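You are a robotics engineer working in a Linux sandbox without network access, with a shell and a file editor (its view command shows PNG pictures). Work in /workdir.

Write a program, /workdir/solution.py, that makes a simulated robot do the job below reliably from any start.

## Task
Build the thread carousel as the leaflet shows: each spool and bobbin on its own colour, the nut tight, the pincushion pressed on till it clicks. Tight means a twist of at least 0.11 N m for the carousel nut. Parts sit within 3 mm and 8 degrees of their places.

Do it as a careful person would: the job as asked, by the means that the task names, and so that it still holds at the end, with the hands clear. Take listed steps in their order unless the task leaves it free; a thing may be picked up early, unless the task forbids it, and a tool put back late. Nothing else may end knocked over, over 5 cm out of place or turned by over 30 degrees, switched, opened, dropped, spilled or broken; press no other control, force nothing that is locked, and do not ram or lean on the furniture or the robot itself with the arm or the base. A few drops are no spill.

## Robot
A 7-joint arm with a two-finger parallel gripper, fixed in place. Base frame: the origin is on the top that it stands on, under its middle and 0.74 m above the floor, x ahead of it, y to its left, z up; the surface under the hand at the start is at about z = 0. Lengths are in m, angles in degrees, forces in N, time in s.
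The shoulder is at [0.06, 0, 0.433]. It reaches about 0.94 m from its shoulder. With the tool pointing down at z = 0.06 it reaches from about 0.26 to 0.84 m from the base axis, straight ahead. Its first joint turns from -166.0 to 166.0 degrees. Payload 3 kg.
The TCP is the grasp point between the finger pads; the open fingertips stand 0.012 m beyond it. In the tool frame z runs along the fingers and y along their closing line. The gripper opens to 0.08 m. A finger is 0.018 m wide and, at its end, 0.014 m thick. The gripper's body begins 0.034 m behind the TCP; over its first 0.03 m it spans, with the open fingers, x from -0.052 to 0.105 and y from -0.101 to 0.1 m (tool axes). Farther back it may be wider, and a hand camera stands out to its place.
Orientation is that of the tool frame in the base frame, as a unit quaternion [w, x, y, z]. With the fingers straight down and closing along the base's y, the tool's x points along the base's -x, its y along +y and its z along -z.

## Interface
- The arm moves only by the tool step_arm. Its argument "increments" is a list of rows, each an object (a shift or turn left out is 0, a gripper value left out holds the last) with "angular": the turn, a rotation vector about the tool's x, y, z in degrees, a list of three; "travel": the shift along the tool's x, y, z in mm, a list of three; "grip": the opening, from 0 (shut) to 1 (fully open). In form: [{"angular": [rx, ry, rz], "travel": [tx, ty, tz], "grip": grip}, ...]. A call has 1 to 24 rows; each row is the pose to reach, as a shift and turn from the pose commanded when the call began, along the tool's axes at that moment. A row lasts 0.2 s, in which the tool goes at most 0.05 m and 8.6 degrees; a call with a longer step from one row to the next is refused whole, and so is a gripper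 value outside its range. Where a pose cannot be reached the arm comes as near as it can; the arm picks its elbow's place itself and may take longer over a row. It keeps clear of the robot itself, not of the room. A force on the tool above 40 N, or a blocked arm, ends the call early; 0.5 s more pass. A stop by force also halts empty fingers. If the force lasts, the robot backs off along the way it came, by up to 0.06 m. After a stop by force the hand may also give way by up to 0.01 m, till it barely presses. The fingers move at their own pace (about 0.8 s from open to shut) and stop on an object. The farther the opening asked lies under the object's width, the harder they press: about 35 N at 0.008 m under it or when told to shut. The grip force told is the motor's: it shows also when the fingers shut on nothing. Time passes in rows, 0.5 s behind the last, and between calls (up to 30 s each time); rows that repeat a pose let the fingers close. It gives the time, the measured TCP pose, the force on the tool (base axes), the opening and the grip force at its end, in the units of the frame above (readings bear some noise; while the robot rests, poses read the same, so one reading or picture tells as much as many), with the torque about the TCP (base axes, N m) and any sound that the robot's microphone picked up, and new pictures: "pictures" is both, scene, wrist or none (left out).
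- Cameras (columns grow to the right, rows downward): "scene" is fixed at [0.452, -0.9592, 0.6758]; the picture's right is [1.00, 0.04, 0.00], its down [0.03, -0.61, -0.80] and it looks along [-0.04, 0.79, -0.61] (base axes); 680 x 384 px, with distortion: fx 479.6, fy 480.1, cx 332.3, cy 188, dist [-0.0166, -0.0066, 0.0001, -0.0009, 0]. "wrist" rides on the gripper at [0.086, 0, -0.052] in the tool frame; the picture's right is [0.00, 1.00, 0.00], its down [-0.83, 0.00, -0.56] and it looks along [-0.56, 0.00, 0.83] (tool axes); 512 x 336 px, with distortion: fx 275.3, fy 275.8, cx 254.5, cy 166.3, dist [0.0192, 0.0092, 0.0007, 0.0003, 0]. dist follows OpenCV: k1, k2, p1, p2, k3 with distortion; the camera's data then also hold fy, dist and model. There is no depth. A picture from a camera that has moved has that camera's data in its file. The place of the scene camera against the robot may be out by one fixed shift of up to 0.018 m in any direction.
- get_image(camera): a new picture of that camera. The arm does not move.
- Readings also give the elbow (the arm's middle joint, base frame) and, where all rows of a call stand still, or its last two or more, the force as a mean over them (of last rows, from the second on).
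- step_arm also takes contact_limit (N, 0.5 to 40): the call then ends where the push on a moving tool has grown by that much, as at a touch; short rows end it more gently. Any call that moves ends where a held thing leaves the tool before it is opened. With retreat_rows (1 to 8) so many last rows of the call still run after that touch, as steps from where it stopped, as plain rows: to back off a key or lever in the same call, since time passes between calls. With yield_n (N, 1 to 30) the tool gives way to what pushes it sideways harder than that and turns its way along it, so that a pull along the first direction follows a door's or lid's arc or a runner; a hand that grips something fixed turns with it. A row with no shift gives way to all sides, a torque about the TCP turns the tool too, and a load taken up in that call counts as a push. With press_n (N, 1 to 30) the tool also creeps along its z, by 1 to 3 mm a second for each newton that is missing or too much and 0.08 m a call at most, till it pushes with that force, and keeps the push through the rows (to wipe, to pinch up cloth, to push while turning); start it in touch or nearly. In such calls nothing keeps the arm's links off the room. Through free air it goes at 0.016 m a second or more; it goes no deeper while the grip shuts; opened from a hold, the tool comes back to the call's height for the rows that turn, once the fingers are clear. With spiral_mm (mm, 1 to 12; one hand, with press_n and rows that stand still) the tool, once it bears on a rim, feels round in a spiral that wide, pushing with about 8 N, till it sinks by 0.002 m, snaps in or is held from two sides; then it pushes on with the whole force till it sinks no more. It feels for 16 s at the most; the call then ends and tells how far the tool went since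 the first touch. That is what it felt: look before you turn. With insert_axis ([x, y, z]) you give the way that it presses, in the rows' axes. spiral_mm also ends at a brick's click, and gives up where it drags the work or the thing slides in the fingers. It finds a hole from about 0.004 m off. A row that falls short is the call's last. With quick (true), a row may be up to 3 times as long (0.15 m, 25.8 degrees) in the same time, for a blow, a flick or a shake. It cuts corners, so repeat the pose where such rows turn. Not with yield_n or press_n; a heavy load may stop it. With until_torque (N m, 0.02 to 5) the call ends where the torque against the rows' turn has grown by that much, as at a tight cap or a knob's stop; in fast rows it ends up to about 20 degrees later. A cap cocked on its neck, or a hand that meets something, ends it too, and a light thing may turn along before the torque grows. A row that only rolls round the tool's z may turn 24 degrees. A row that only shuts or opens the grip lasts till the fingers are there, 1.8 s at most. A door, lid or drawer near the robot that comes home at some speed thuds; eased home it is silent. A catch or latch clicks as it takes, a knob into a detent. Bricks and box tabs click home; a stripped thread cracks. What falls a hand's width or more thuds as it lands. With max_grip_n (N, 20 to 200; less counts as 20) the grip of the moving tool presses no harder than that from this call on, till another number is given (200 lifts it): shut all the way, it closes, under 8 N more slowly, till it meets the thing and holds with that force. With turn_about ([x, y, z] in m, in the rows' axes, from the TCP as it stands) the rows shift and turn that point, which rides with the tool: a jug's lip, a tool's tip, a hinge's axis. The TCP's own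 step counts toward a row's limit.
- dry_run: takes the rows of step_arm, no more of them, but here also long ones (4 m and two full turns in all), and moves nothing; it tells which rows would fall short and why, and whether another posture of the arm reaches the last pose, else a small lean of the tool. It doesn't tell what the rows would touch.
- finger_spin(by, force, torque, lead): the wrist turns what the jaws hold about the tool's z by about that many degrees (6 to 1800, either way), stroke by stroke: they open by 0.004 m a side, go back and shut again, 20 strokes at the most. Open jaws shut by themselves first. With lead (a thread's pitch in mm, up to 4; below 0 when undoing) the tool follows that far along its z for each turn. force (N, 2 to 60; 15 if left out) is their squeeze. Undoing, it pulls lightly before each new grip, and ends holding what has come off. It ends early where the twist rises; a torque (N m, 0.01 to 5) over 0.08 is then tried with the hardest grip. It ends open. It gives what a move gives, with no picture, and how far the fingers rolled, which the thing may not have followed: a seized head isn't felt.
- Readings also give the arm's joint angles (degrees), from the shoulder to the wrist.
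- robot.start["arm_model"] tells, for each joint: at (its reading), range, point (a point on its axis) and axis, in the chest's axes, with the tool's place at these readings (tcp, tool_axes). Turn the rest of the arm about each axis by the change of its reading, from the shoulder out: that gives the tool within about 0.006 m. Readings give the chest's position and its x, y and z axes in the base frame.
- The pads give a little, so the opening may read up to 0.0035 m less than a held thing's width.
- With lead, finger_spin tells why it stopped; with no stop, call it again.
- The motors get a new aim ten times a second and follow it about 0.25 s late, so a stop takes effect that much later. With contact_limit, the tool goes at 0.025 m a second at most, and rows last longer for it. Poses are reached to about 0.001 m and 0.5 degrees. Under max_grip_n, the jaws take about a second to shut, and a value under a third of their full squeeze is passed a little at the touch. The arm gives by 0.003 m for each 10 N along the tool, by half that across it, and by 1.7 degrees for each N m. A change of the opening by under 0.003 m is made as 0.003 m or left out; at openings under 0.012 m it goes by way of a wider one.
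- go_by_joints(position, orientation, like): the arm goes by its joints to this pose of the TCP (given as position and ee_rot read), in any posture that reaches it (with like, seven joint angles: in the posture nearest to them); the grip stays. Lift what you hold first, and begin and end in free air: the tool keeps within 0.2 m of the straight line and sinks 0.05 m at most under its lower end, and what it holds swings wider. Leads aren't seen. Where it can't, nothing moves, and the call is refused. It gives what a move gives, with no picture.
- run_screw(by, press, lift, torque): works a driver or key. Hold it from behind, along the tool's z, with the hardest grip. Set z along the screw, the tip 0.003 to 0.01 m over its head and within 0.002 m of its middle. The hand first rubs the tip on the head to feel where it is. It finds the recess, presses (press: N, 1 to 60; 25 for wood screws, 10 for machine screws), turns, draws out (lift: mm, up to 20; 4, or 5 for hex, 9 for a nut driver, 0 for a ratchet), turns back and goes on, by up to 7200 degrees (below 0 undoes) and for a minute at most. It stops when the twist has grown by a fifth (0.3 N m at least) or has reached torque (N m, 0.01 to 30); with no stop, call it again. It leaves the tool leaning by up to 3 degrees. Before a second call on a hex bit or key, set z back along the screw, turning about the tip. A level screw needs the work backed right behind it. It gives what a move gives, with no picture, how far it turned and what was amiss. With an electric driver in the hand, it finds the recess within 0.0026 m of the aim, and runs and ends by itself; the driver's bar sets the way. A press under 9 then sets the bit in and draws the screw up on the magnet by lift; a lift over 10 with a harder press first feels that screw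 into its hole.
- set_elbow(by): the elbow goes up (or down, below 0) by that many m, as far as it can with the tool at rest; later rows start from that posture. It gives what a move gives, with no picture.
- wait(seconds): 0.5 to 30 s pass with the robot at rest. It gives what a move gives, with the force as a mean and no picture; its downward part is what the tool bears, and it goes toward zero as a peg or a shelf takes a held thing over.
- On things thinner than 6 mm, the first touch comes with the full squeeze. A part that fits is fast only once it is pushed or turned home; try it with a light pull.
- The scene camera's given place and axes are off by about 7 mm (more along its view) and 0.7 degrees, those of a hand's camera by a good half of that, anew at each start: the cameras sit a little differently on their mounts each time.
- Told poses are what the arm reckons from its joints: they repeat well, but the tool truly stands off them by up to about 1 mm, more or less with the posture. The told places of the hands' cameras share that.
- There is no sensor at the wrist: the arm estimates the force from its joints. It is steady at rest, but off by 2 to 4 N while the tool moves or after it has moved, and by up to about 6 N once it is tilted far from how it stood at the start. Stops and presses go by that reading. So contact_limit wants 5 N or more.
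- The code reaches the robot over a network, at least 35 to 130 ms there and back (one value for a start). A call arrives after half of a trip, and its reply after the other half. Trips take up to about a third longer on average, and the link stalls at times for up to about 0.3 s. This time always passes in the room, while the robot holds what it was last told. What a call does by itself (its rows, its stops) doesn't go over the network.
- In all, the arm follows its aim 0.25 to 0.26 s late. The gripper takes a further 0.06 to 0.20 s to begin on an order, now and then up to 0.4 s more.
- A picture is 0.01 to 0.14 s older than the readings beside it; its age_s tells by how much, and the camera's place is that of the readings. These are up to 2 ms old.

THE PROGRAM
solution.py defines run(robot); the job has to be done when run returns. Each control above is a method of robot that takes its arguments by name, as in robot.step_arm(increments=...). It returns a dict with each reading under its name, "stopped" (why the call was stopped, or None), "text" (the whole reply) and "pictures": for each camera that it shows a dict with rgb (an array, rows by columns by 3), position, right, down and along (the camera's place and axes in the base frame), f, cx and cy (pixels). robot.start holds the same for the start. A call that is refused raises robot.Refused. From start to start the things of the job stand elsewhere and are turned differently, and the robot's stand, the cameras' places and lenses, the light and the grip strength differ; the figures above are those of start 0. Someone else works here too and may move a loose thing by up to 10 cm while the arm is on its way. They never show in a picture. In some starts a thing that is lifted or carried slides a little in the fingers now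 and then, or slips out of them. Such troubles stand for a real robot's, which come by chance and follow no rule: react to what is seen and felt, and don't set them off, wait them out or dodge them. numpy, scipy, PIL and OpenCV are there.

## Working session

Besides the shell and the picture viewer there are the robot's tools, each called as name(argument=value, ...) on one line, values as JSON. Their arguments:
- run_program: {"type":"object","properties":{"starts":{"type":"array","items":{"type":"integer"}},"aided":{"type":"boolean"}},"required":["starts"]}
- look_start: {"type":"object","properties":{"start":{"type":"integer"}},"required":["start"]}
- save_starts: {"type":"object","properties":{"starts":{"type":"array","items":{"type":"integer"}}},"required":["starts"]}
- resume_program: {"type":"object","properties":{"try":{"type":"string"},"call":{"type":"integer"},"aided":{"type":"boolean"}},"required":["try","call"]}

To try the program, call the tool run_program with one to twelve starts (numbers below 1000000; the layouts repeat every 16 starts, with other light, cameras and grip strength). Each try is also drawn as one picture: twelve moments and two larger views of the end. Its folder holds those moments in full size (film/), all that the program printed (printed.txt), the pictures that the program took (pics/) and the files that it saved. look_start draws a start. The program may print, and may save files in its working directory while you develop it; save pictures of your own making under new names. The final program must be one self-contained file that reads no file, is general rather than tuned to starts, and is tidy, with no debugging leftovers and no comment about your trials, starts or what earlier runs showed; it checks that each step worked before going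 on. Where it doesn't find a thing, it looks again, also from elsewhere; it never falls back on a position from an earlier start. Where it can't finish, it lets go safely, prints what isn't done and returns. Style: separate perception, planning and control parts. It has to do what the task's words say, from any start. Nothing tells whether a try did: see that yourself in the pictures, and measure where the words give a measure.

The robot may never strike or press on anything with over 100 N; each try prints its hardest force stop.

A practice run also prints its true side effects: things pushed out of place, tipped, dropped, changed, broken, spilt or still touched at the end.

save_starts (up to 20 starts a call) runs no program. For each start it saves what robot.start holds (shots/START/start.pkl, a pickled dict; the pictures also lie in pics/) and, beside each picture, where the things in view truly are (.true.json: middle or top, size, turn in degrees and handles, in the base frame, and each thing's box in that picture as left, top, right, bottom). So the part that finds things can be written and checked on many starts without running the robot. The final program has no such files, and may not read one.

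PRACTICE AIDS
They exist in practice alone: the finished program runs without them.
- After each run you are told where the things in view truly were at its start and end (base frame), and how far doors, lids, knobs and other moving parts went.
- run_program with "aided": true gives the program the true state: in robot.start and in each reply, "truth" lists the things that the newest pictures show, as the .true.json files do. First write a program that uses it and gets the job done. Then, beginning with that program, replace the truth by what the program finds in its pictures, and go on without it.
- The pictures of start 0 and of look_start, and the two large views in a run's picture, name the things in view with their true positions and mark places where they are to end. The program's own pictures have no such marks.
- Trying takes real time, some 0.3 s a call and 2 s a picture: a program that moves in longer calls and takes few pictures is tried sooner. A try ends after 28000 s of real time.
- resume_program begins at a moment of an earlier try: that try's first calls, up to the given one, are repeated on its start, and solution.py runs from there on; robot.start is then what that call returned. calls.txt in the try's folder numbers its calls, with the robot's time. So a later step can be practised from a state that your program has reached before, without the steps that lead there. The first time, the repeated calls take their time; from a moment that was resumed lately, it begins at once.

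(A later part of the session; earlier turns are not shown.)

run_program(starts=[7000,7001,7002,7003,7004,7005,7006,7007,7008,7009,7010,7011])

```text
start 7000: the program ran to its end; ended at 1323 s after 591 calls; force stops 0; side effects: none; picture: runs/053_start7000/film.png
truly, at the start (base frame, m): carousel foot middle [0.525, 0.252, 0.085], turned -1.0 degrees; bearing ring middle [0.243, 0.185, 0.012], turned 5.0 degrees; bearing ring middle [0.515, 0.132, 0.012], turned 136.0 degrees; large tier middle [0.696, 0.315, 0.039], turned -1.0 degrees; cotton spool middle [0.585, 0.082, 0.014], turned -6.0 degrees; cotton spool middle [0.289, 0.099, 0.014], turned 179.0 degrees; cotton spool middle [0.328, 0.235, 0.029], turned -102.0 degrees; cotton spool middle [0.417, 0.226, 0.029], turned -179.0 degrees; cotton spool middle [0.328, 0.35, 0.029], turned 149.0 degrees; cotton spool middle [0.23, 0.312, 0.029], turned -74.0 degrees; small tier middle [0.422, 0.359, 0.026], turned -1.0 degrees; machine bobbin middle [0.824, 0.196, 0.014], turned 179.0 degrees; machine bobbin middle [0.652, 0.204, 0.014], turned -151.0 degrees; machine bobbin middle [0.885, 0.157, 0.006], turned 16.0 degrees; machine bobbin middle [0.702, 0.11, 0.01], turned -157.0 degrees; button dish middle [0.525, 0.401, 0.014], turned -73.0 degrees
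truly, at the end (base frame, m): carousel foot middle [0.525, 0.252, 0.085], turned -1.0 degrees; large tier middle [0.525, 0.252, 0.063], turned -2.0 degrees; cotton spool middle [0.527, 0.307, 0.061], turned 43.0 degrees; cotton spool middle [0.524, 0.197, 0.061], turned -77.0 degrees; cotton spool middle [0.477, 0.226, 0.061], turned 66.0 degrees; cotton spool middle [0.574, 0.278, 0.061], turned -161.0 degrees; cotton spool middle [0.479, 0.281, 0.061], turned -93.0 degrees; cotton spool middle [0.572, 0.224, 0.061], turned -130.0 degrees; small tier middle [0.526, 0.252, 0.12], turned 0.0 degrees; machine bobbin middle [0.49, 0.252, 0.116], turned 120.0 degrees; machine bobbin middle [0.526, 0.216, 0.116], turned -140.0 degrees; machine bobbin middle [0.526, 0.288, 0.116], turned -105.0 degrees; machine bobbin middle [0.562, 0.251, 0.116], turned -165.0 degrees; button dish middle [0.526, 0.252, 0.144], turned 16.0 degrees; carousel nut middle [0.525, 0.252, 0.166], turned 47.0 degrees; round pincushion middle [0.525, 0.252, 0.191], turned -59.0 degrees

start 7001: the program ran to its end; ended at 1335 s after 588 calls; force stops 0; side effects: none; picture: runs/053_start7001/film.png
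truly, at the start (base frame, m): carousel foot middle [0.482, 0.11, 0.085], turned 2.0 degrees; bearing ring middle [0.535, -0.017, 0.012], turned -23.0 degrees; bearing ring middle [0.349, 0.1, 0.012], turned 62.0 degrees; large tier middle [0.65, 0.181, 0.039], turned 2.0 degrees; cotton spool middle [0.575, 0.037, 0.029], turned 84.0 degrees; cotton spool middle [0.255, 0.1, 0.029], turned 77.0 degrees; cotton spool middle [0.193, 0.008, 0.029], turned -175.0 degrees; cotton spool middle [0.266, -0.064, 0.014], turned 175.0 degrees; cotton spool middle [0.283, 0.244, 0.029], turned -75.0 degrees; cotton spool middle [0.211, 0.232, 0.029], turned 53.0 degrees; small tier middle [0.374, 0.211, 0.026], turned 2.0 degrees; machine bobbin middle [0.834, 0.24, 0.011], turned 102.0 degrees; machine bobbin middle [0.488, -0.032, 0.006], turned 96.0 degrees; machine bobbin middle [0.724, 0.059, 0.014], turned -154.0 degrees; machine bobbin middle [0.614, -0.032, 0.01], turned -176.0 degrees; button dish middle [0.483, 0.252, 0.014], turned -13.0 degrees
truly, at the end (base frame, m): carousel foot middle [0.483, 0.11, 0.085], turned 2.0 degrees; large tier middle [0.483, 0.11, 0.063], turned 2.0 degrees; cotton spool middle [0.48, 0.165, 0.061], turned -149.0 degrees; cotton spool middle [0.484, 0.054, 0.061], turned 17.0 degrees; cotton spool middle [0.436, 0.08, 0.061], turned 58.0 degrees; cotton spool middle [0.529, 0.138, 0.061], turned 112.0 degrees; cotton spool middle [0.434, 0.135, 0.061], turned 177.0 degrees; cotton spool middle [0.531, 0.084, 0.061], turned 14.0 degrees; small tier middle [0.483, 0.109, 0.12], turned 2.0 degrees; machine bobbin middle [0.447, 0.108, 0.116], turned 90.0 degrees; machine bobbin middle [0.484, 0.073, 0.116], turned 87.0 degrees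; machine bobbin middle [0.482, 0.145, 0.116], turned -122.0 degrees; machine bobbin middle [0.519, 0.11, 0.116], turned -162.0 degrees; button dish middle [0.483, 0.109, 0.144], turned 19.0 degrees; carousel nut middle [0.483, 0.11, 0.166], turned -127.0 degrees; round pincushion middle [0.483, 0.11, 0.191], turned 44.0 degrees

start 7002: the program ran to its end; ended at 1380 s after 627 calls; force stops 0; side effects: none; picture: runs/053_start7002/film.png
truly, at the start (base frame, m): carousel foot middle [0.46, 0.253, 0.085], turned 0.0 degrees; bearing ring middle [0.448, 0.109, 0.008], turned 29.0 degrees; bearing ring middle [0.237, 0.124, 0.012], turned -85.0 degrees; large tier middle [0.63, 0.318, 0.039], turned 0.0 degrees; cotton spool middle [0.394, 0.08, 0.014], turned 178.0 degrees; cotton spool middle [0.324, 0.152, 0.029], turned -14.0 degrees; cotton spool middle [0.268, 0.19, 0.029], turned -87.0 degrees; cotton spool middle [0.17, 0.204, 0.029], turned 6.0 degrees; cotton spool middle [0.247, 0.339, 0.029], turned -14.0 degrees; cotton spool middle [0.173, 0.306, 0.029], turned 16.0 degrees; small tier middle [0.355, 0.358, 0.026], turned 0.0 degrees; machine bobbin middle [0.714, 0.136, 0.014], turned -154.0 degrees; machine bobbin middle [0.672, 0.431, 0.01], turned -23.0 degrees; machine bobbin middle [0.551, 0.192, 0.014], turned 18.0 degrees; machine bobbin middle [0.784, 0.342, 0.014], turned -66.0 degrees; button dish middle [0.475, 0.373, 0.014], turned 0.0 degrees
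truly, at the end (base frame, m): carousel foot middle [0.46, 0.252, 0.085], turned -1.0 degrees; large tier middle [0.46, 0.251, 0.063], turned -2.0 degrees; cotton spool middle [0.461, 0.306, 0.061], turned -97.0 degrees; cotton spool middle [0.458, 0.196, 0.061], turned -97.0 degrees; cotton spool middle [0.411, 0.225, 0.061], turned 80.0 degrees; cotton spool middle [0.508, 0.278, 0.061], turned 24.0 degrees; cotton spool middle [0.506, 0.223, 0.061], turned 96.0 degrees; small tier middle [0.46, 0.251, 0.12], turned -2.0 degrees; machine bobbin middle [0.423, 0.253, 0.116], turned 114.0 degrees; machine bobbin middle [0.458, 0.215, 0.116], turned -11.0 degrees; machine bobbin middle [0.461, 0.287, 0.116], turned 116.0 degrees; machine bobbin middle [0.495, 0.25, 0.116], turned 122.0 degrees; button dish middle [0.46, 0.251, 0.144], turned -92.0 degrees; carousel nut middle [0.46, 0.252, 0.166], turned 116.0 degrees; round pincushion middle [0.46, 0.252, 0.191], turned 26.0 degrees; carousel project board middle [0.46, 0.273, 0.013], turned 0.0 degrees

start 7003: the program ran to its end; ended at 1303 s after 610 calls; force stops 0; side effects: none; picture: runs/053_start7003/film.png
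truly, at the start (base frame, m): carousel foot middle [0.1, 0.309, 0.083], turned -83.0 degrees; bearing ring middle [0.244, 0.352, 0.012], turned -117.0 degrees; bearing ring middle [0.238, 0.503, 0.012], turned 175.0 degrees; large tier middle [0.318, 0.17, 0.039], turned -90.0 degrees; cotton spool middle [0.197, 0.559, 0.029], turned -134.0 degrees; cotton spool middle [0.258, 0.453, 0.029], turned 167.0 degrees; cotton spool middle [0.109, 0.441, 0.021], turned -107.0 degrees; cotton spool middle [0.09, 0.513, 0.014], turned -83.0 degrees; cotton spool middle [0.388, 0.641, 0.029], turned 16.0 degrees; cotton spool middle [0.305, 0.64, 0.029], turned 176.0 degrees; small tier middle [0.358, 0.445, 0.026], turned -90.0 degrees; machine bobbin middle [0.433, 0.166, 0.01], turned 62.0 degrees; machine bobbin middle [0.44, 0.059, 0.01], turned 96.0 degrees; machine bobbin middle [0.234, 0.068, 0.014], turned 96.0 degrees; machine bobbin middle [0.259, 0.315, 0.014], turned -82.0 degrees; button dish middle [0.373, 0.325, 0.014], turned -90.0 degrees
truly, at the end (base frame, m): large tier middle [0.192, 0.38, 0.062], turned -90.0 degrees; cotton spool middle [0.247, 0.38, 0.06], turned -143.0 degrees; cotton spool middle [0.137, 0.381, 0.06], turned 135.0 degrees; cotton spool middle [0.165, 0.428, 0.06], turned 5.0 degrees; cotton spool middle [0.219, 0.332, 0.06], turned -15.0 degrees; cotton spool middle [0.22, 0.427, 0.06], turned -95.0 degrees; cotton spool middle [0.165, 0.332, 0.06], turned -125.0 degrees; small tier middle [0.193, 0.38, 0.119], turned -90.0 degrees; machine bobbin middle [0.193, 0.417, 0.115], turned -32.0 degrees; machine bobbin middle [0.156, 0.381, 0.115], turned -16.0 degrees; machine bobbin middle [0.228, 0.38, 0.115], turned 87.0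 degrees; machine bobbin middle [0.192, 0.345, 0.115], turned -103.0 degrees; button dish middle [0.192, 0.38, 0.143], turned -30.0 degrees; carousel nut middle [0.193, 0.38, 0.166], turned 90.0 degrees; round pincushion middle [0.193, 0.38, 0.19], turned -132.0 degrees; carousel project board middle [0.273, 0.34, 0.012], turned -90.0 degrees

start 7004: the program ran to its end; ended at 1323 s after 587 calls; force stops 0; side effects: none; picture: runs/053_start7004/film.png
truly, at the start (base frame, m): carousel foot middle [0.455, 0.181, 0.085], turned 22.0 degrees; bearing ring middle [0.279, 0.108, 0.008], turned 172.0 degrees; bearing ring middle [0.332, 0.253, 0.012], turned 101.0 degrees; large tier middle [0.63, 0.318, 0.039], turned 0.0 degrees; cotton spool middle [0.323, 0.166, 0.029], turned 24.0 degrees; cotton spool middle [0.165, 0.195, 0.029], turned 69.0 degrees; cotton spool middle [0.251, 0.227, 0.029], turned -132.0 degrees; cotton spool middle [0.214, 0.084, 0.014], turned 170.0 degrees; cotton spool middle [0.227, 0.282, 0.029], turned 81.0 degrees; cotton spool middle [0.273, 0.405, 0.029], turned -177.0 degrees; small tier middle [0.366, 0.39, 0.026], turned -91.0 degrees; machine bobbin middle [0.734, 0.32, 0.014], turned 130.0 degrees; machine bobbin middle [0.79, 0.408, 0.014], turned 141.0 degrees; machine bobbin middle [0.819, 0.153, 0.01], turned -146.0 degrees; machine bobbin middle [0.73, 0.273, 0.014], turned -171.0 degrees; button dish middle [0.475, 0.373, 0.014], turned 0.0 degrees
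truly, at the end (base frame, m): carousel foot middle [0.455, 0.181, 0.085], turned 22.0 degrees; large tier middle [0.455, 0.181, 0.063], turned 1.0 degrees; cotton spool middle [0.455, 0.236, 0.061], turned 114.0 degrees; cotton spool middle [0.455, 0.126, 0.061], turned 29.0 degrees; cotton spool middle [0.407, 0.153, 0.061], turned 8.0 degrees; cotton spool middle [0.502, 0.209, 0.061], turned -163.0 degrees; cotton spool middle [0.407, 0.208, 0.061], turned 2.0 degrees; cotton spool middle [0.503, 0.153, 0.061], turned 54.0 degrees; small tier middle [0.455, 0.181, 0.12], turned 3.0 degrees; machine bobbin middle [0.42, 0.178, 0.116], turned 164.0 degrees; machine bobbin middle [0.458, 0.145, 0.116], turned -115.0 degrees; machine bobbin middle [0.453, 0.216, 0.116], turned 103.0 degrees; machine bobbin middle [0.492, 0.182, 0.116], turned -29.0 degrees; button dish middle [0.456, 0.181, 0.144], turned 21.0 degrees; carousel nut middle [0.455, 0.181, 0.166], turned 163.0 degrees; round pincushion middle [0.455, 0.181, 0.191], turned 127.0 degrees

start 7005: the program ran to its end; ended at 1350 s after 621 calls; force stops 0; side effects: none; picture: runs/053_start7005/film.png
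truly, at the start (base frame, m): carousel foot middle [0.51, 0.203, 0.085], turned 0.0 degrees; bearing ring middle [0.338, 0.084, 0.012], turned -164.0 degrees; bearing ring middle [0.497, 0.088, 0.012], turned -66.0 degrees; large tier middle [0.68, 0.268, 0.039], turned 0.0 degrees; cotton spool middle [0.437, 0.058, 0.021], turned -105.0 degrees; cotton spool middle [0.222, 0.11, 0.029], turned -103.0 degrees; cotton spool middle [0.573, 0.103, 0.029], turned -44.0 degrees; cotton spool middle [0.396, 0.169, 0.029], turned 111.0 degrees; cotton spool middle [0.325, 0.259, 0.029], turned 0.0 degrees; cotton spool middle [0.237, 0.307, 0.029], turned -122.0 degrees; small tier middle [0.405, 0.308, 0.026], turned 0.0 degrees; machine bobbin middle [0.673, 0.39, 0.01], turned -174.0 degrees; machine bobbin middle [0.769, 0.06, 0.006], turned -147.0 degrees; machine bobbin middle [0.565, 0.349, 0.014], turned -147.0 degrees; machine bobbin middle [0.73, 0.089, 0.014], turned -13.0 degrees; button dish middle [0.525, 0.323, 0.014], turned 0.0 degrees
truly, at the end (base frame, m): carousel foot middle [0.511, 0.203, 0.085], turned 0.0 degrees; large tier middle [0.511, 0.203, 0.063], turned 1.0 degrees; cotton spool middle [0.51, 0.257, 0.061], turned -164.0 degrees; cotton spool middle [0.512, 0.148, 0.061], turned -172.0 degrees; cotton spool middle [0.464, 0.174, 0.061], turned -3.0 degrees; cotton spool middle [0.558, 0.231, 0.061], turned 122.0 degrees; cotton spool middle [0.463, 0.229, 0.061], turned -18.0 degrees; cotton spool middle [0.559, 0.177, 0.061], turned 30.0 degrees; small tier middle [0.511, 0.203, 0.12], turned 1.0 degrees; machine bobbin middle [0.475, 0.202, 0.116], turned 35.0 degrees; machine bobbin middle [0.512, 0.166, 0.116], turned -156.0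 degrees; machine bobbin middle [0.511, 0.238, 0.116], turned -166.0 degrees; machine bobbin middle [0.547, 0.203, 0.116], turned 78.0 degrees; button dish middle [0.511, 0.203, 0.144], turned -18.0 degrees; carousel nut middle [0.511, 0.203, 0.166], turned -7.0 degrees; round pincushion middle [0.511, 0.203, 0.191], turned 148.0 degrees

start 7006: the program ran to its end; ended at 1292 s after 586 calls; force stops 0; side effects: none; picture: runs/053_start7006/film.png
truly, at the start (base frame, m): carousel foot middle [0.487, 0.262, 0.085], turned 0.0 degrees; bearing ring middle [0.23, 0.147, 0.012], turned -25.0 degrees; bearing ring middle [0.291, 0.239, 0.012], turned -155.0 degrees; large tier middle [0.657, 0.327, 0.039], turned 0.0 degrees; cotton spool middle [0.577, 0.167, 0.029], turned -28.0 degrees; cotton spool middle [0.449, 0.161, 0.029], turned 86.0 degrees; cotton spool middle [0.344, 0.114, 0.021], turned -38.0 degrees; cotton spool middle [0.212, 0.211, 0.029], turned 179.0 degrees; cotton spool middle [0.349, 0.272, 0.029], turned 74.0 degrees; cotton spool middle [0.24, 0.38, 0.029], turned -149.0 degrees; small tier middle [0.382, 0.367, 0.026], turned 0.0 degrees; machine bobbin middle [0.272, 0.118, 0.01], turned 0.0 degrees; machine bobbin middle [0.686, 0.218, 0.014], turned -112.0 degrees; machine bobbin middle [0.764, 0.237, 0.014], turned 144.0 degrees; machine bobbin middle [0.817, 0.192, 0.018], turned 57.0 degrees; button dish middle [0.502, 0.382, 0.014], turned 0.0 degrees
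truly, at the end (base frame, m): large tier middle [0.487, 0.262, 0.063], turned 0.0 degrees; cotton spool middle [0.487, 0.317, 0.061], turned -78.0 degrees; cotton spool middle [0.487, 0.207, 0.061], turned -24.0 degrees; cotton spool middle [0.44, 0.234, 0.061], turned 153.0 degrees; cotton spool middle [0.535, 0.289, 0.061], turned 158.0 degrees; cotton spool middle [0.44, 0.29, 0.061], turned -66.0 degrees; cotton spool middle [0.535, 0.234, 0.061], turned 171.0 degrees; small tier middle [0.487, 0.262, 0.12], turned 0.0 degrees; machine bobbin middle [0.451, 0.262, 0.116], turned 161.0 degrees; machine bobbin middle [0.487, 0.225, 0.116], turned -133.0 degrees; machine bobbin middle [0.487, 0.298, 0.116], turned 13.0 degrees; machine bobbin middle [0.523, 0.262, 0.116], turned -106.0 degrees; button dish middle [0.487, 0.262, 0.144], turned -11.0 degrees; carousel nut middle [0.487, 0.262, 0.166], turned -146.0 degrees; round pincushion middle [0.487, 0.262, 0.191], turned 11.0 degrees; carousel project board middle [0.487, 0.282, 0.013], turned 0.0 degrees

start 7007: the program ran to its end; ended at 1353 s after 588 calls; force stops 0; side effects: none; picture: runs/053_start7007/film.png
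truly, at the start (base frame, m): carousel foot middle [0.452, 0.156, 0.085], turned 88.0 degrees; bearing ring middle [0.309, 0.2, 0.012], turned -100.0 degrees; bearing ring middle [0.553, 0.199, 0.012], turned 126.0 degrees; large tier middle [0.63, 0.318, 0.039], turned 0.0 degrees; cotton spool middle [0.267, 0.086, 0.014], turned -1.0 degrees; cotton spool middle [0.202, 0.104, 0.024], turned 92.0 degrees; cotton spool middle [0.253, 0.182, 0.029], turned 55.0 degrees; cotton spool middle [0.25, 0.248, 0.029], turned -60.0 degrees; cotton spool middle [0.217, 0.409, 0.029], turned 118.0 degrees; cotton spool middle [0.133, 0.353, 0.029], turned -73.0 degrees; small tier middle [0.355, 0.358, 0.026], turned 0.0 degrees; machine bobbin middle [0.516, 0.324, 0.014], turned 48.0 degrees; machine bobbin middle [0.804, 0.283, 0.014], turned -145.0 degrees; machine bobbin middle [0.686, 0.196, 0.014], turned -120.0 degrees; machine bobbin middle [0.743, 0.297, 0.014], turned 31.0 degrees; button dish middle [0.475, 0.373, 0.014], turned 0.0 degrees
truly, at the end (base frame, m): carousel foot middle [0.429, 0.253, 0.085], turned -26.0 degrees; large tier middle [0.429, 0.253, 0.062], turned 1.0 degrees; cotton spool middle [0.428, 0.308, 0.06], turned -24.0 degrees; cotton spool middle [0.431, 0.198, 0.06], turned -11.0 degrees; cotton spool middle [0.383, 0.224, 0.06], turned -112.0 degrees; cotton spool middle [0.476, 0.281, 0.06], turned -47.0 degrees; cotton spool middle [0.478, 0.226, 0.06], turned 78.0 degrees; small tier middle [0.429, 0.253, 0.119], turned 2.0 degrees; machine bobbin middle [0.393, 0.251, 0.115], turned -160.0 degrees; machine bobbin middle [0.43, 0.217, 0.115], turned -62.0 degrees; machine bobbin middle [0.427, 0.289, 0.115], turned -139.0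 degrees; machine bobbin middle [0.464, 0.254, 0.115], turned -115.0 degrees; button dish middle [0.429, 0.253, 0.143], turned -178.0 degrees; carousel nut middle [0.429, 0.253, 0.166], turned -77.0 degrees; round pincushion middle [0.429, 0.253, 0.19], turned 152.0 degrees; carousel project board middle [0.46, 0.273, 0.012], turned 0.0 degrees

start 7008: the program ran to its end; ended at 1317 s after 591 calls; force stops 0; side effects: none; picture: runs/053_start7008/film.png
truly, at the start (base frame, m): carousel foot middle [0.472, -0.191, 0.085], turned -45.0 degrees; bearing ring middle [0.457, -0.341, 0.012], turned 150.0 degrees; bearing ring middle [0.5, -0.407, 0.011], turned -33.0 degrees; large tier middle [0.639, -0.265, 0.039], turned -45.0 degrees; cotton spool middle [0.228, -0.122, 0.029], turned 33.0 degrees; cotton spool middle [0.314, -0.181, 0.029], turned -49.0 degrees; cotton spool middle [0.306, -0.113, 0.029], turned -10.0 degrees; cotton spool middle [0.358, -0.135, 0.029], turned 167.0 degrees; cotton spool middle [0.309, 0.073, 0.029], turned 114.0 degrees; cotton spool middle [0.531, -0.105, 0.029], turned -69.0 degrees; small tier middle [0.429, 0.054, 0.026], turned 134.0 degrees; machine bobbin middle [0.65, -0.483, 0.018], turned 47.0 degrees; machine bobbin middle [0.478, -0.377, 0.014], turned 94.0 degrees; machine bobbin middle [0.686, -0.362, 0.014], turned -142.0 degrees; machine bobbin middle [0.729, -0.446, 0.009], turned -7.0 degrees; button dish middle [0.398, -0.284, 0.014], turned -44.0 degrees
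truly, at the end (base frame, m): large tier middle [0.472, -0.191, 0.063], turned -46.0 degrees; cotton spool middle [0.512, -0.152, 0.061], turned 147.0 degrees; cotton spool middle [0.433, -0.228, 0.061], turned -136.0 degrees; cotton spool middle [0.419, -0.175, 0.061], turned -177.0 degrees; cotton spool middle [0.525, -0.206, 0.061], turned -120.0 degrees; cotton spool middle [0.459, -0.137, 0.061], turned -151.0 degrees; cotton spool middle [0.485, -0.244, 0.061], turned -31.0 degrees; small tier middle [0.472, -0.191, 0.12], turned -46.0 degrees; machine bobbin middle [0.448, -0.164, 0.116], turned -50.0 degrees; machine bobbin middle [0.447, -0.215, 0.116], turned -92.0 degrees; machine bobbin middle [0.498, -0.165, 0.116], turned 42.0 degrees; machine bobbin middle [0.498, -0.216, 0.116], turned -165.0 degrees; button dish middle [0.472, -0.191, 0.144], turned 89.0 degrees; carousel nut middle [0.472, -0.191, 0.166], turned 178.0 degrees; round pincushion middle [0.472, -0.191, 0.191], turned 79.0 degrees; carousel project board middle [0.487, -0.177, 0.013], turned -45.0 degrees

start 7009: the program ran to its end; ended at 1287 s after 569 calls; force stops 0; side effects: none; picture: runs/053_start7009/film.png
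truly, at the start (base frame, m): carousel foot middle [0.559, 0.161, 0.085], turned 2.0 degrees; bearing ring middle [0.291, 0.155, 0.012], turned 141.0 degrees; bearing ring middle [0.354, 0.02, 0.01], turned 138.0 degrees; large tier middle [0.728, 0.23, 0.039], turned 2.0 degrees; cotton spool middle [0.385, 0.158, 0.029], turned 156.0 degrees; cotton spool middle [0.441, 0.038, 0.029], turned -167.0 degrees; cotton spool middle [0.495, 0.059, 0.029], turned -57.0 degrees; cotton spool middle [0.284, -0.013, 0.014], turned 179.0 degrees; cotton spool middle [0.261, 0.293, 0.029], turned -92.0 degrees; cotton spool middle [0.319, 0.272, 0.029], turned -162.0 degrees; small tier middle [0.452, 0.263, 0.026], turned 2.0 degrees; machine bobbin middle [0.803, 0.11, 0.018], turned 178.0 degrees; machine bobbin middle [0.635, 0.057, 0.014], turned -88.0 degrees; machine bobbin middle [0.774, 0.018, 0.01], turned 4.0 degrees; machine bobbin middle [0.734, 0.084, 0.024], turned -79.0 degrees; button dish middle [0.571, 0.281, 0.014], turned 2.0 degrees
truly, at the end (base frame, m): carousel foot middle [0.56, 0.161, 0.085], turned 1.0 degrees; large tier middle [0.56, 0.16, 0.063], turned 0.0 degrees; cotton spool middle [0.56, 0.215, 0.061], turned 126.0 degrees; cotton spool middle [0.56, 0.106, 0.061], turned -27.0 degrees; cotton spool middle [0.512, 0.133, 0.061], turned -57.0 degrees; cotton spool middle [0.607, 0.187, 0.061], turned 175.0 degrees; cotton spool middle [0.512, 0.188, 0.061], turned -92.0 degrees; cotton spool middle [0.607, 0.133, 0.061], turned 17.0 degrees; small tier middle [0.559, 0.161, 0.12], turned 0.0 degrees; machine bobbin middle [0.559, 0.125, 0.116], turned -158.0 degrees; machine bobbin middle [0.56, 0.197, 0.116], turned -21.0 degrees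; machine bobbin middle [0.596, 0.161, 0.116], turned 140.0 degrees; button dish middle [0.56, 0.161, 0.144], turned -109.0 degrees; carousel nut middle [0.56, 0.161, 0.166], turned 152.0 degrees; round pincushion middle [0.56, 0.161, 0.191], turned 16.0 degrees; carousel project board middle [0.559, 0.181, 0.013], turned 2.0 degrees

start 7010: the program ran to its end; ended at 1411 s after 619 calls; force stops 0; side effects: none; picture: runs/053_start7010/film.png
truly, at the start (base frame, m): carousel foot middle [0.469, -0.182, 0.085], turned -45.0 degrees; bearing ring middle [0.542, -0.333, 0.012], turned 90.0 degrees; bearing ring middle [0.193, -0.036, 0.012], turned 144.0 degrees; large tier middle [0.635, -0.256, 0.039], turned -45.0 degrees; cotton spool middle [0.289, -0.236, 0.014], turned -37.0 degrees; cotton spool middle [0.407, -0.302, 0.029], turned 30.0 degrees; cotton spool middle [0.259, -0.139, 0.029], turned 113.0 degrees; cotton spool middle [0.372, -0.224, 0.029], turned 56.0 degrees; cotton spool middle [0.28, 0.048, 0.029], turned 54.0 degrees; cotton spool middle [0.369, 0.056, 0.029], turned 53.0 degrees; small tier middle [0.469, -0.033, 0.026], turned -45.0 degrees; machine bobbin middle [0.666, -0.122, 0.006], turned -32.0 degrees; machine bobbin middle [0.53, -0.317, 0.019], turned -153.0 degrees; machine bobbin middle [0.727, -0.357, 0.014], turned -140.0 degrees; machine bobbin middle [0.518, -0.282, 0.014], turned 132.0 degrees; button dish middle [0.564, -0.108, 0.014], turned -45.0 degrees
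truly, at the end (base frame, m): carousel foot middle [0.468, -0.182, 0.085], turned -45.0 degrees; large tier middle [0.469, -0.182, 0.063], turned -44.0 degrees; cotton spool middle [0.507, -0.142, 0.061], turned -84.0 degrees; cotton spool middle [0.431, -0.221, 0.061], turned 5.0 degrees; cotton spool middle [0.415, -0.169, 0.061], turned -78.0 degrees; cotton spool middle [0.522, -0.195, 0.061], turned -158.0 degrees; cotton spool middle [0.453, -0.128, 0.061], turned 150.0 degrees; cotton spool middle [0.484, -0.234, 0.061], turned 10.0 degrees; small tier middle [0.468, -0.182, 0.12], turned -45.0 degrees; machine bobbin middle [0.442, -0.156, 0.116], turned -97.0 degrees; machine bobbin middle [0.443, -0.207, 0.116], turned -78.0 degrees; machine bobbin middle [0.494, -0.156, 0.116], turned -14.0 degrees; machine bobbin middle [0.494, -0.207, 0.116], turned -153.0 degrees; button dish middle [0.468, -0.182, 0.144], turned -140.0 degrees; carousel nut middle [0.468, -0.182, 0.166], turned 42.0 degrees; round pincushion middle [0.468, -0.182, 0.191], turned 162.0 degrees

start 7011: the program ran to its end; ended at 1224 s after 557 calls; force stops 0; side effects: none; picture: runs/053_start7011/film.png
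truly, at the start (base frame, m): carousel foot middle [0.469, -0.253, 0.085], turned -45.0 degrees; bearing ring middle [0.433, -0.371, 0.012], turned -96.0 degrees; bearing ring middle [0.231, -0.21, 0.009], turned -126.0 degrees; large tier middle [0.635, -0.327, 0.039], turned -45.0 degrees; cotton spool middle [0.397, -0.318, 0.029], turned 122.0 degrees; cotton spool middle [0.199, -0.146, 0.029], turned 155.0 degrees; cotton spool middle [0.378, -0.186, 0.029], turned -19.0 degrees; cotton spool middle [0.272, -0.06, 0.029], turned 46.0 degrees; cotton spool middle [0.387, 0.012, 0.029], turned 131.0 degrees; cotton spool middle [0.318, 0.018, 0.029], turned 76.0 degrees; small tier middle [0.438, -0.096, 0.026], turned -45.0 degrees; machine bobbin middle [0.795, -0.324, 0.01], turned 163.0 degrees; machine bobbin middle [0.749, -0.449, 0.014], turned -72.0 degrees; machine bobbin middle [0.721, -0.253, 0.01], turned 168.0 degrees; machine bobbin middle [0.758, -0.293, 0.01], turned -45.0 degrees; button dish middle [0.615, -0.173, 0.014], turned 128.0 degrees
truly, at the end (base frame, m): carousel foot middle [0.469, -0.253, 0.085], turned -45.0 degrees; large tier middle [0.469, -0.253, 0.063], turned -45.0 degrees; cotton spool middle [0.508, -0.214, 0.061], turned -14.0 degrees; cotton spool middle [0.43, -0.292, 0.061], turned 109.0 degrees; cotton spool middle [0.416, -0.239, 0.061], turned 155.0 degrees; cotton spool middle [0.522, -0.267, 0.061], turned 91.0 degrees; cotton spool middle [0.455, -0.2, 0.061], turned 66.0 degrees; cotton spool middle [0.484, -0.306, 0.061], turned 11.0 degrees; small tier middle [0.469, -0.253, 0.12], turned -45.0 degrees; machine bobbin middle [0.444, -0.227, 0.116], turned 54.0 degrees; machine bobbin middle [0.444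, -0.278, 0.116], turned 33.0 degrees; machine bobbin middle [0.495, -0.227, 0.116], turned 17.0 degrees; machine bobbin middle [0.495, -0.279, 0.116], turned 51.0 degrees; button dish middle [0.469, -0.253, 0.144], turned 103.0 degrees; carousel nut middle [0.469, -0.253, 0.166], turned 19.0 degrees; round pincushion middle [0.469, -0.253, 0.191], turned 113.0 degrees
```

```bash
cd /workdir; cat dev/brief.sh; W=150 dev/brief.sh $(ls runs | grep ^053) | grep -vE ' spin | press|finger_spin|stock|stand|heard: (snap|thud)' | uniq | cut -c1-150 | head -130; cat runs/053_*/printed.txt | head
```

```text
#!/bin/bash
# the unusual lines of a run's log
for d in "$@"; do echo "--- $d"; grep -E '!!|#[0-9]+ (step_arm|go_by|finger)|aside|again|False|DONE|spin|press|stock|stand|None ' /workdir/runs/$d/log.txt | cut -c1-${W:-170}; done
--- 053_start7000
 202 == aside yellow bobbin #33
 313  find again red bobbin #91
 316  found again red bobbin [651.6 204.1  13.9]
 397  confirm None None #159
 397 !! orange spool: the orange spool has moved
 971 == aside nut #510
1357 DONE #591 t 1323.0
--- 053_start7001
 209 == aside blue bobbin #35
 294  confirm None None #69
 294 !! first ring: the first ring has moved
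1301 DONE #588 t 1334.9
--- 053_start7002
 234 == aside nut #33
 617  confirm None None #299
 617 !! second ring: the second ring has moved
 989 == aside nut #504
1313 == aside pincushion #560
1344    #589 go_by_joints stopped: the held thing left the tool; the commanded pose is now the measured one heard: None F [0.5, -3.1, 5.0] 
1344 !! pincushion: the pincushion slipped out of the fingers
1399 DONE #627 t 1379.7
--- 053_start7003
 187 == aside first ring #32
 218 == aside foot #55
 662 !! red bobbin: go_by_joints was refused: it found no way there; nothing moved
1324 DONE #607 t 1302.9
--- 053_start7004
 376 == aside yellow spool #160
 392    #168 step_arm stopped: stopped in row 5: the held thing left the tool; the commanded pose is now the measured one heard: None F [0.1, -1.3, -2
 392 !! yellow spool: the yellow spool slipped out of the fingers
 399 == aside yellow spool #174
1254 == aside pincushion #542
1321 DONE #587 t 1322.7
--- 053_start7005
 753 == aside blue bobbin #404
 863 == aside nut #479
 924 == aside nut #499
 952 == aside nut #518
1321 == aside pincushion #576
1391 DONE #621 t 1350.3
--- 053_start7006
 729 == aside blue bobbin #410
 849 == aside nut #485
1212 == aside pincushion #541
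1277 DONE #586 t 1291.8
--- 053_start7007
 170 == aside foot #33
 200 == aside red spool #52
 243    #69 go_by_joints stopped: the held thing left the tool; the commanded pose is now the measured one heard: None F [0.3, -0.5, -0.5] 
 243 !! red spool: the red spool slipped out of the fingers
 243 == aside red spool #70
1365 DONE #588 t 1353.2
--- 053_start7008
 235 == aside first ring #38
 313  find again second ring #90
 317  found again second ring [ 457.7 -341.    12. ]
 404  confirm None None #158
 404 !! orange spool: the orange spool has moved
1283 == aside pincushion #547
1350 DONE #591 t 1317.3
--- 053_start7009
 216 == aside pincushion #32
 946 == aside nut #486
1337 DONE #569 t 1287.1
--- 053_start7010
 187 == aside red bobbin #34
 594  confirm None None #278
 594 !! purple spool: the purple spool has moved
1014 == aside nut #516
1046 == aside nut #536
1448 DONE #617 t 1410.9
--- 053_start7011
1187 == aside pincushion #510
1253 DONE #555 t 1224.0
```

```bash
cd /workdir; ls runs/053_start7002 runs/053_start7002/film | head -70; python -c "
from PIL import Image
print(Image.open('runs/053_start7002/film.png').size)"
```

```text
runs/053_start7002:
calls.txt
cases
film
film.png
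log.txt
pics
printed.txt
solution.py
state_105.pkl
state_120.pkl
state_133.pkl
state_147.pkl
state_160.pkl
state_175.pkl
state_189.pkl
state_204.pkl
state_217.pkl
state_232.pkl
state_244.pkl
state_258.pkl
state_271.pkl
state_289.pkl
state_29.pkl
state_299.pkl
state_316.pkl
state_33.pkl
state_331.pkl
state_343.pkl
state_358.pkl
state_371.pkl
state_387.pkl
state_400.pkl
state_414.pkl
state_428.pkl
state_444.pkl
state_456.pkl
state_472.pkl
state_486.pkl
state_500.pkl
state_504.pkl
state_520.pkl
state_532.pkl
state_555.pkl
state_56.pkl
state_560.pkl
state_576.pkl
state_588.pkl
state_590.pkl
state_610.pkl
state_70.pkl
state_88.pkl

runs/053_start7002/film:
00_0s.png
01_38s.png
02_111s.png
03_166s.png
04_230s.png
05_322s.png
06_448s.png
07_620s.png
08_854s.png
09_1001s.png
10_1202s.png
11_1380s.png
(1280, 1000)
```

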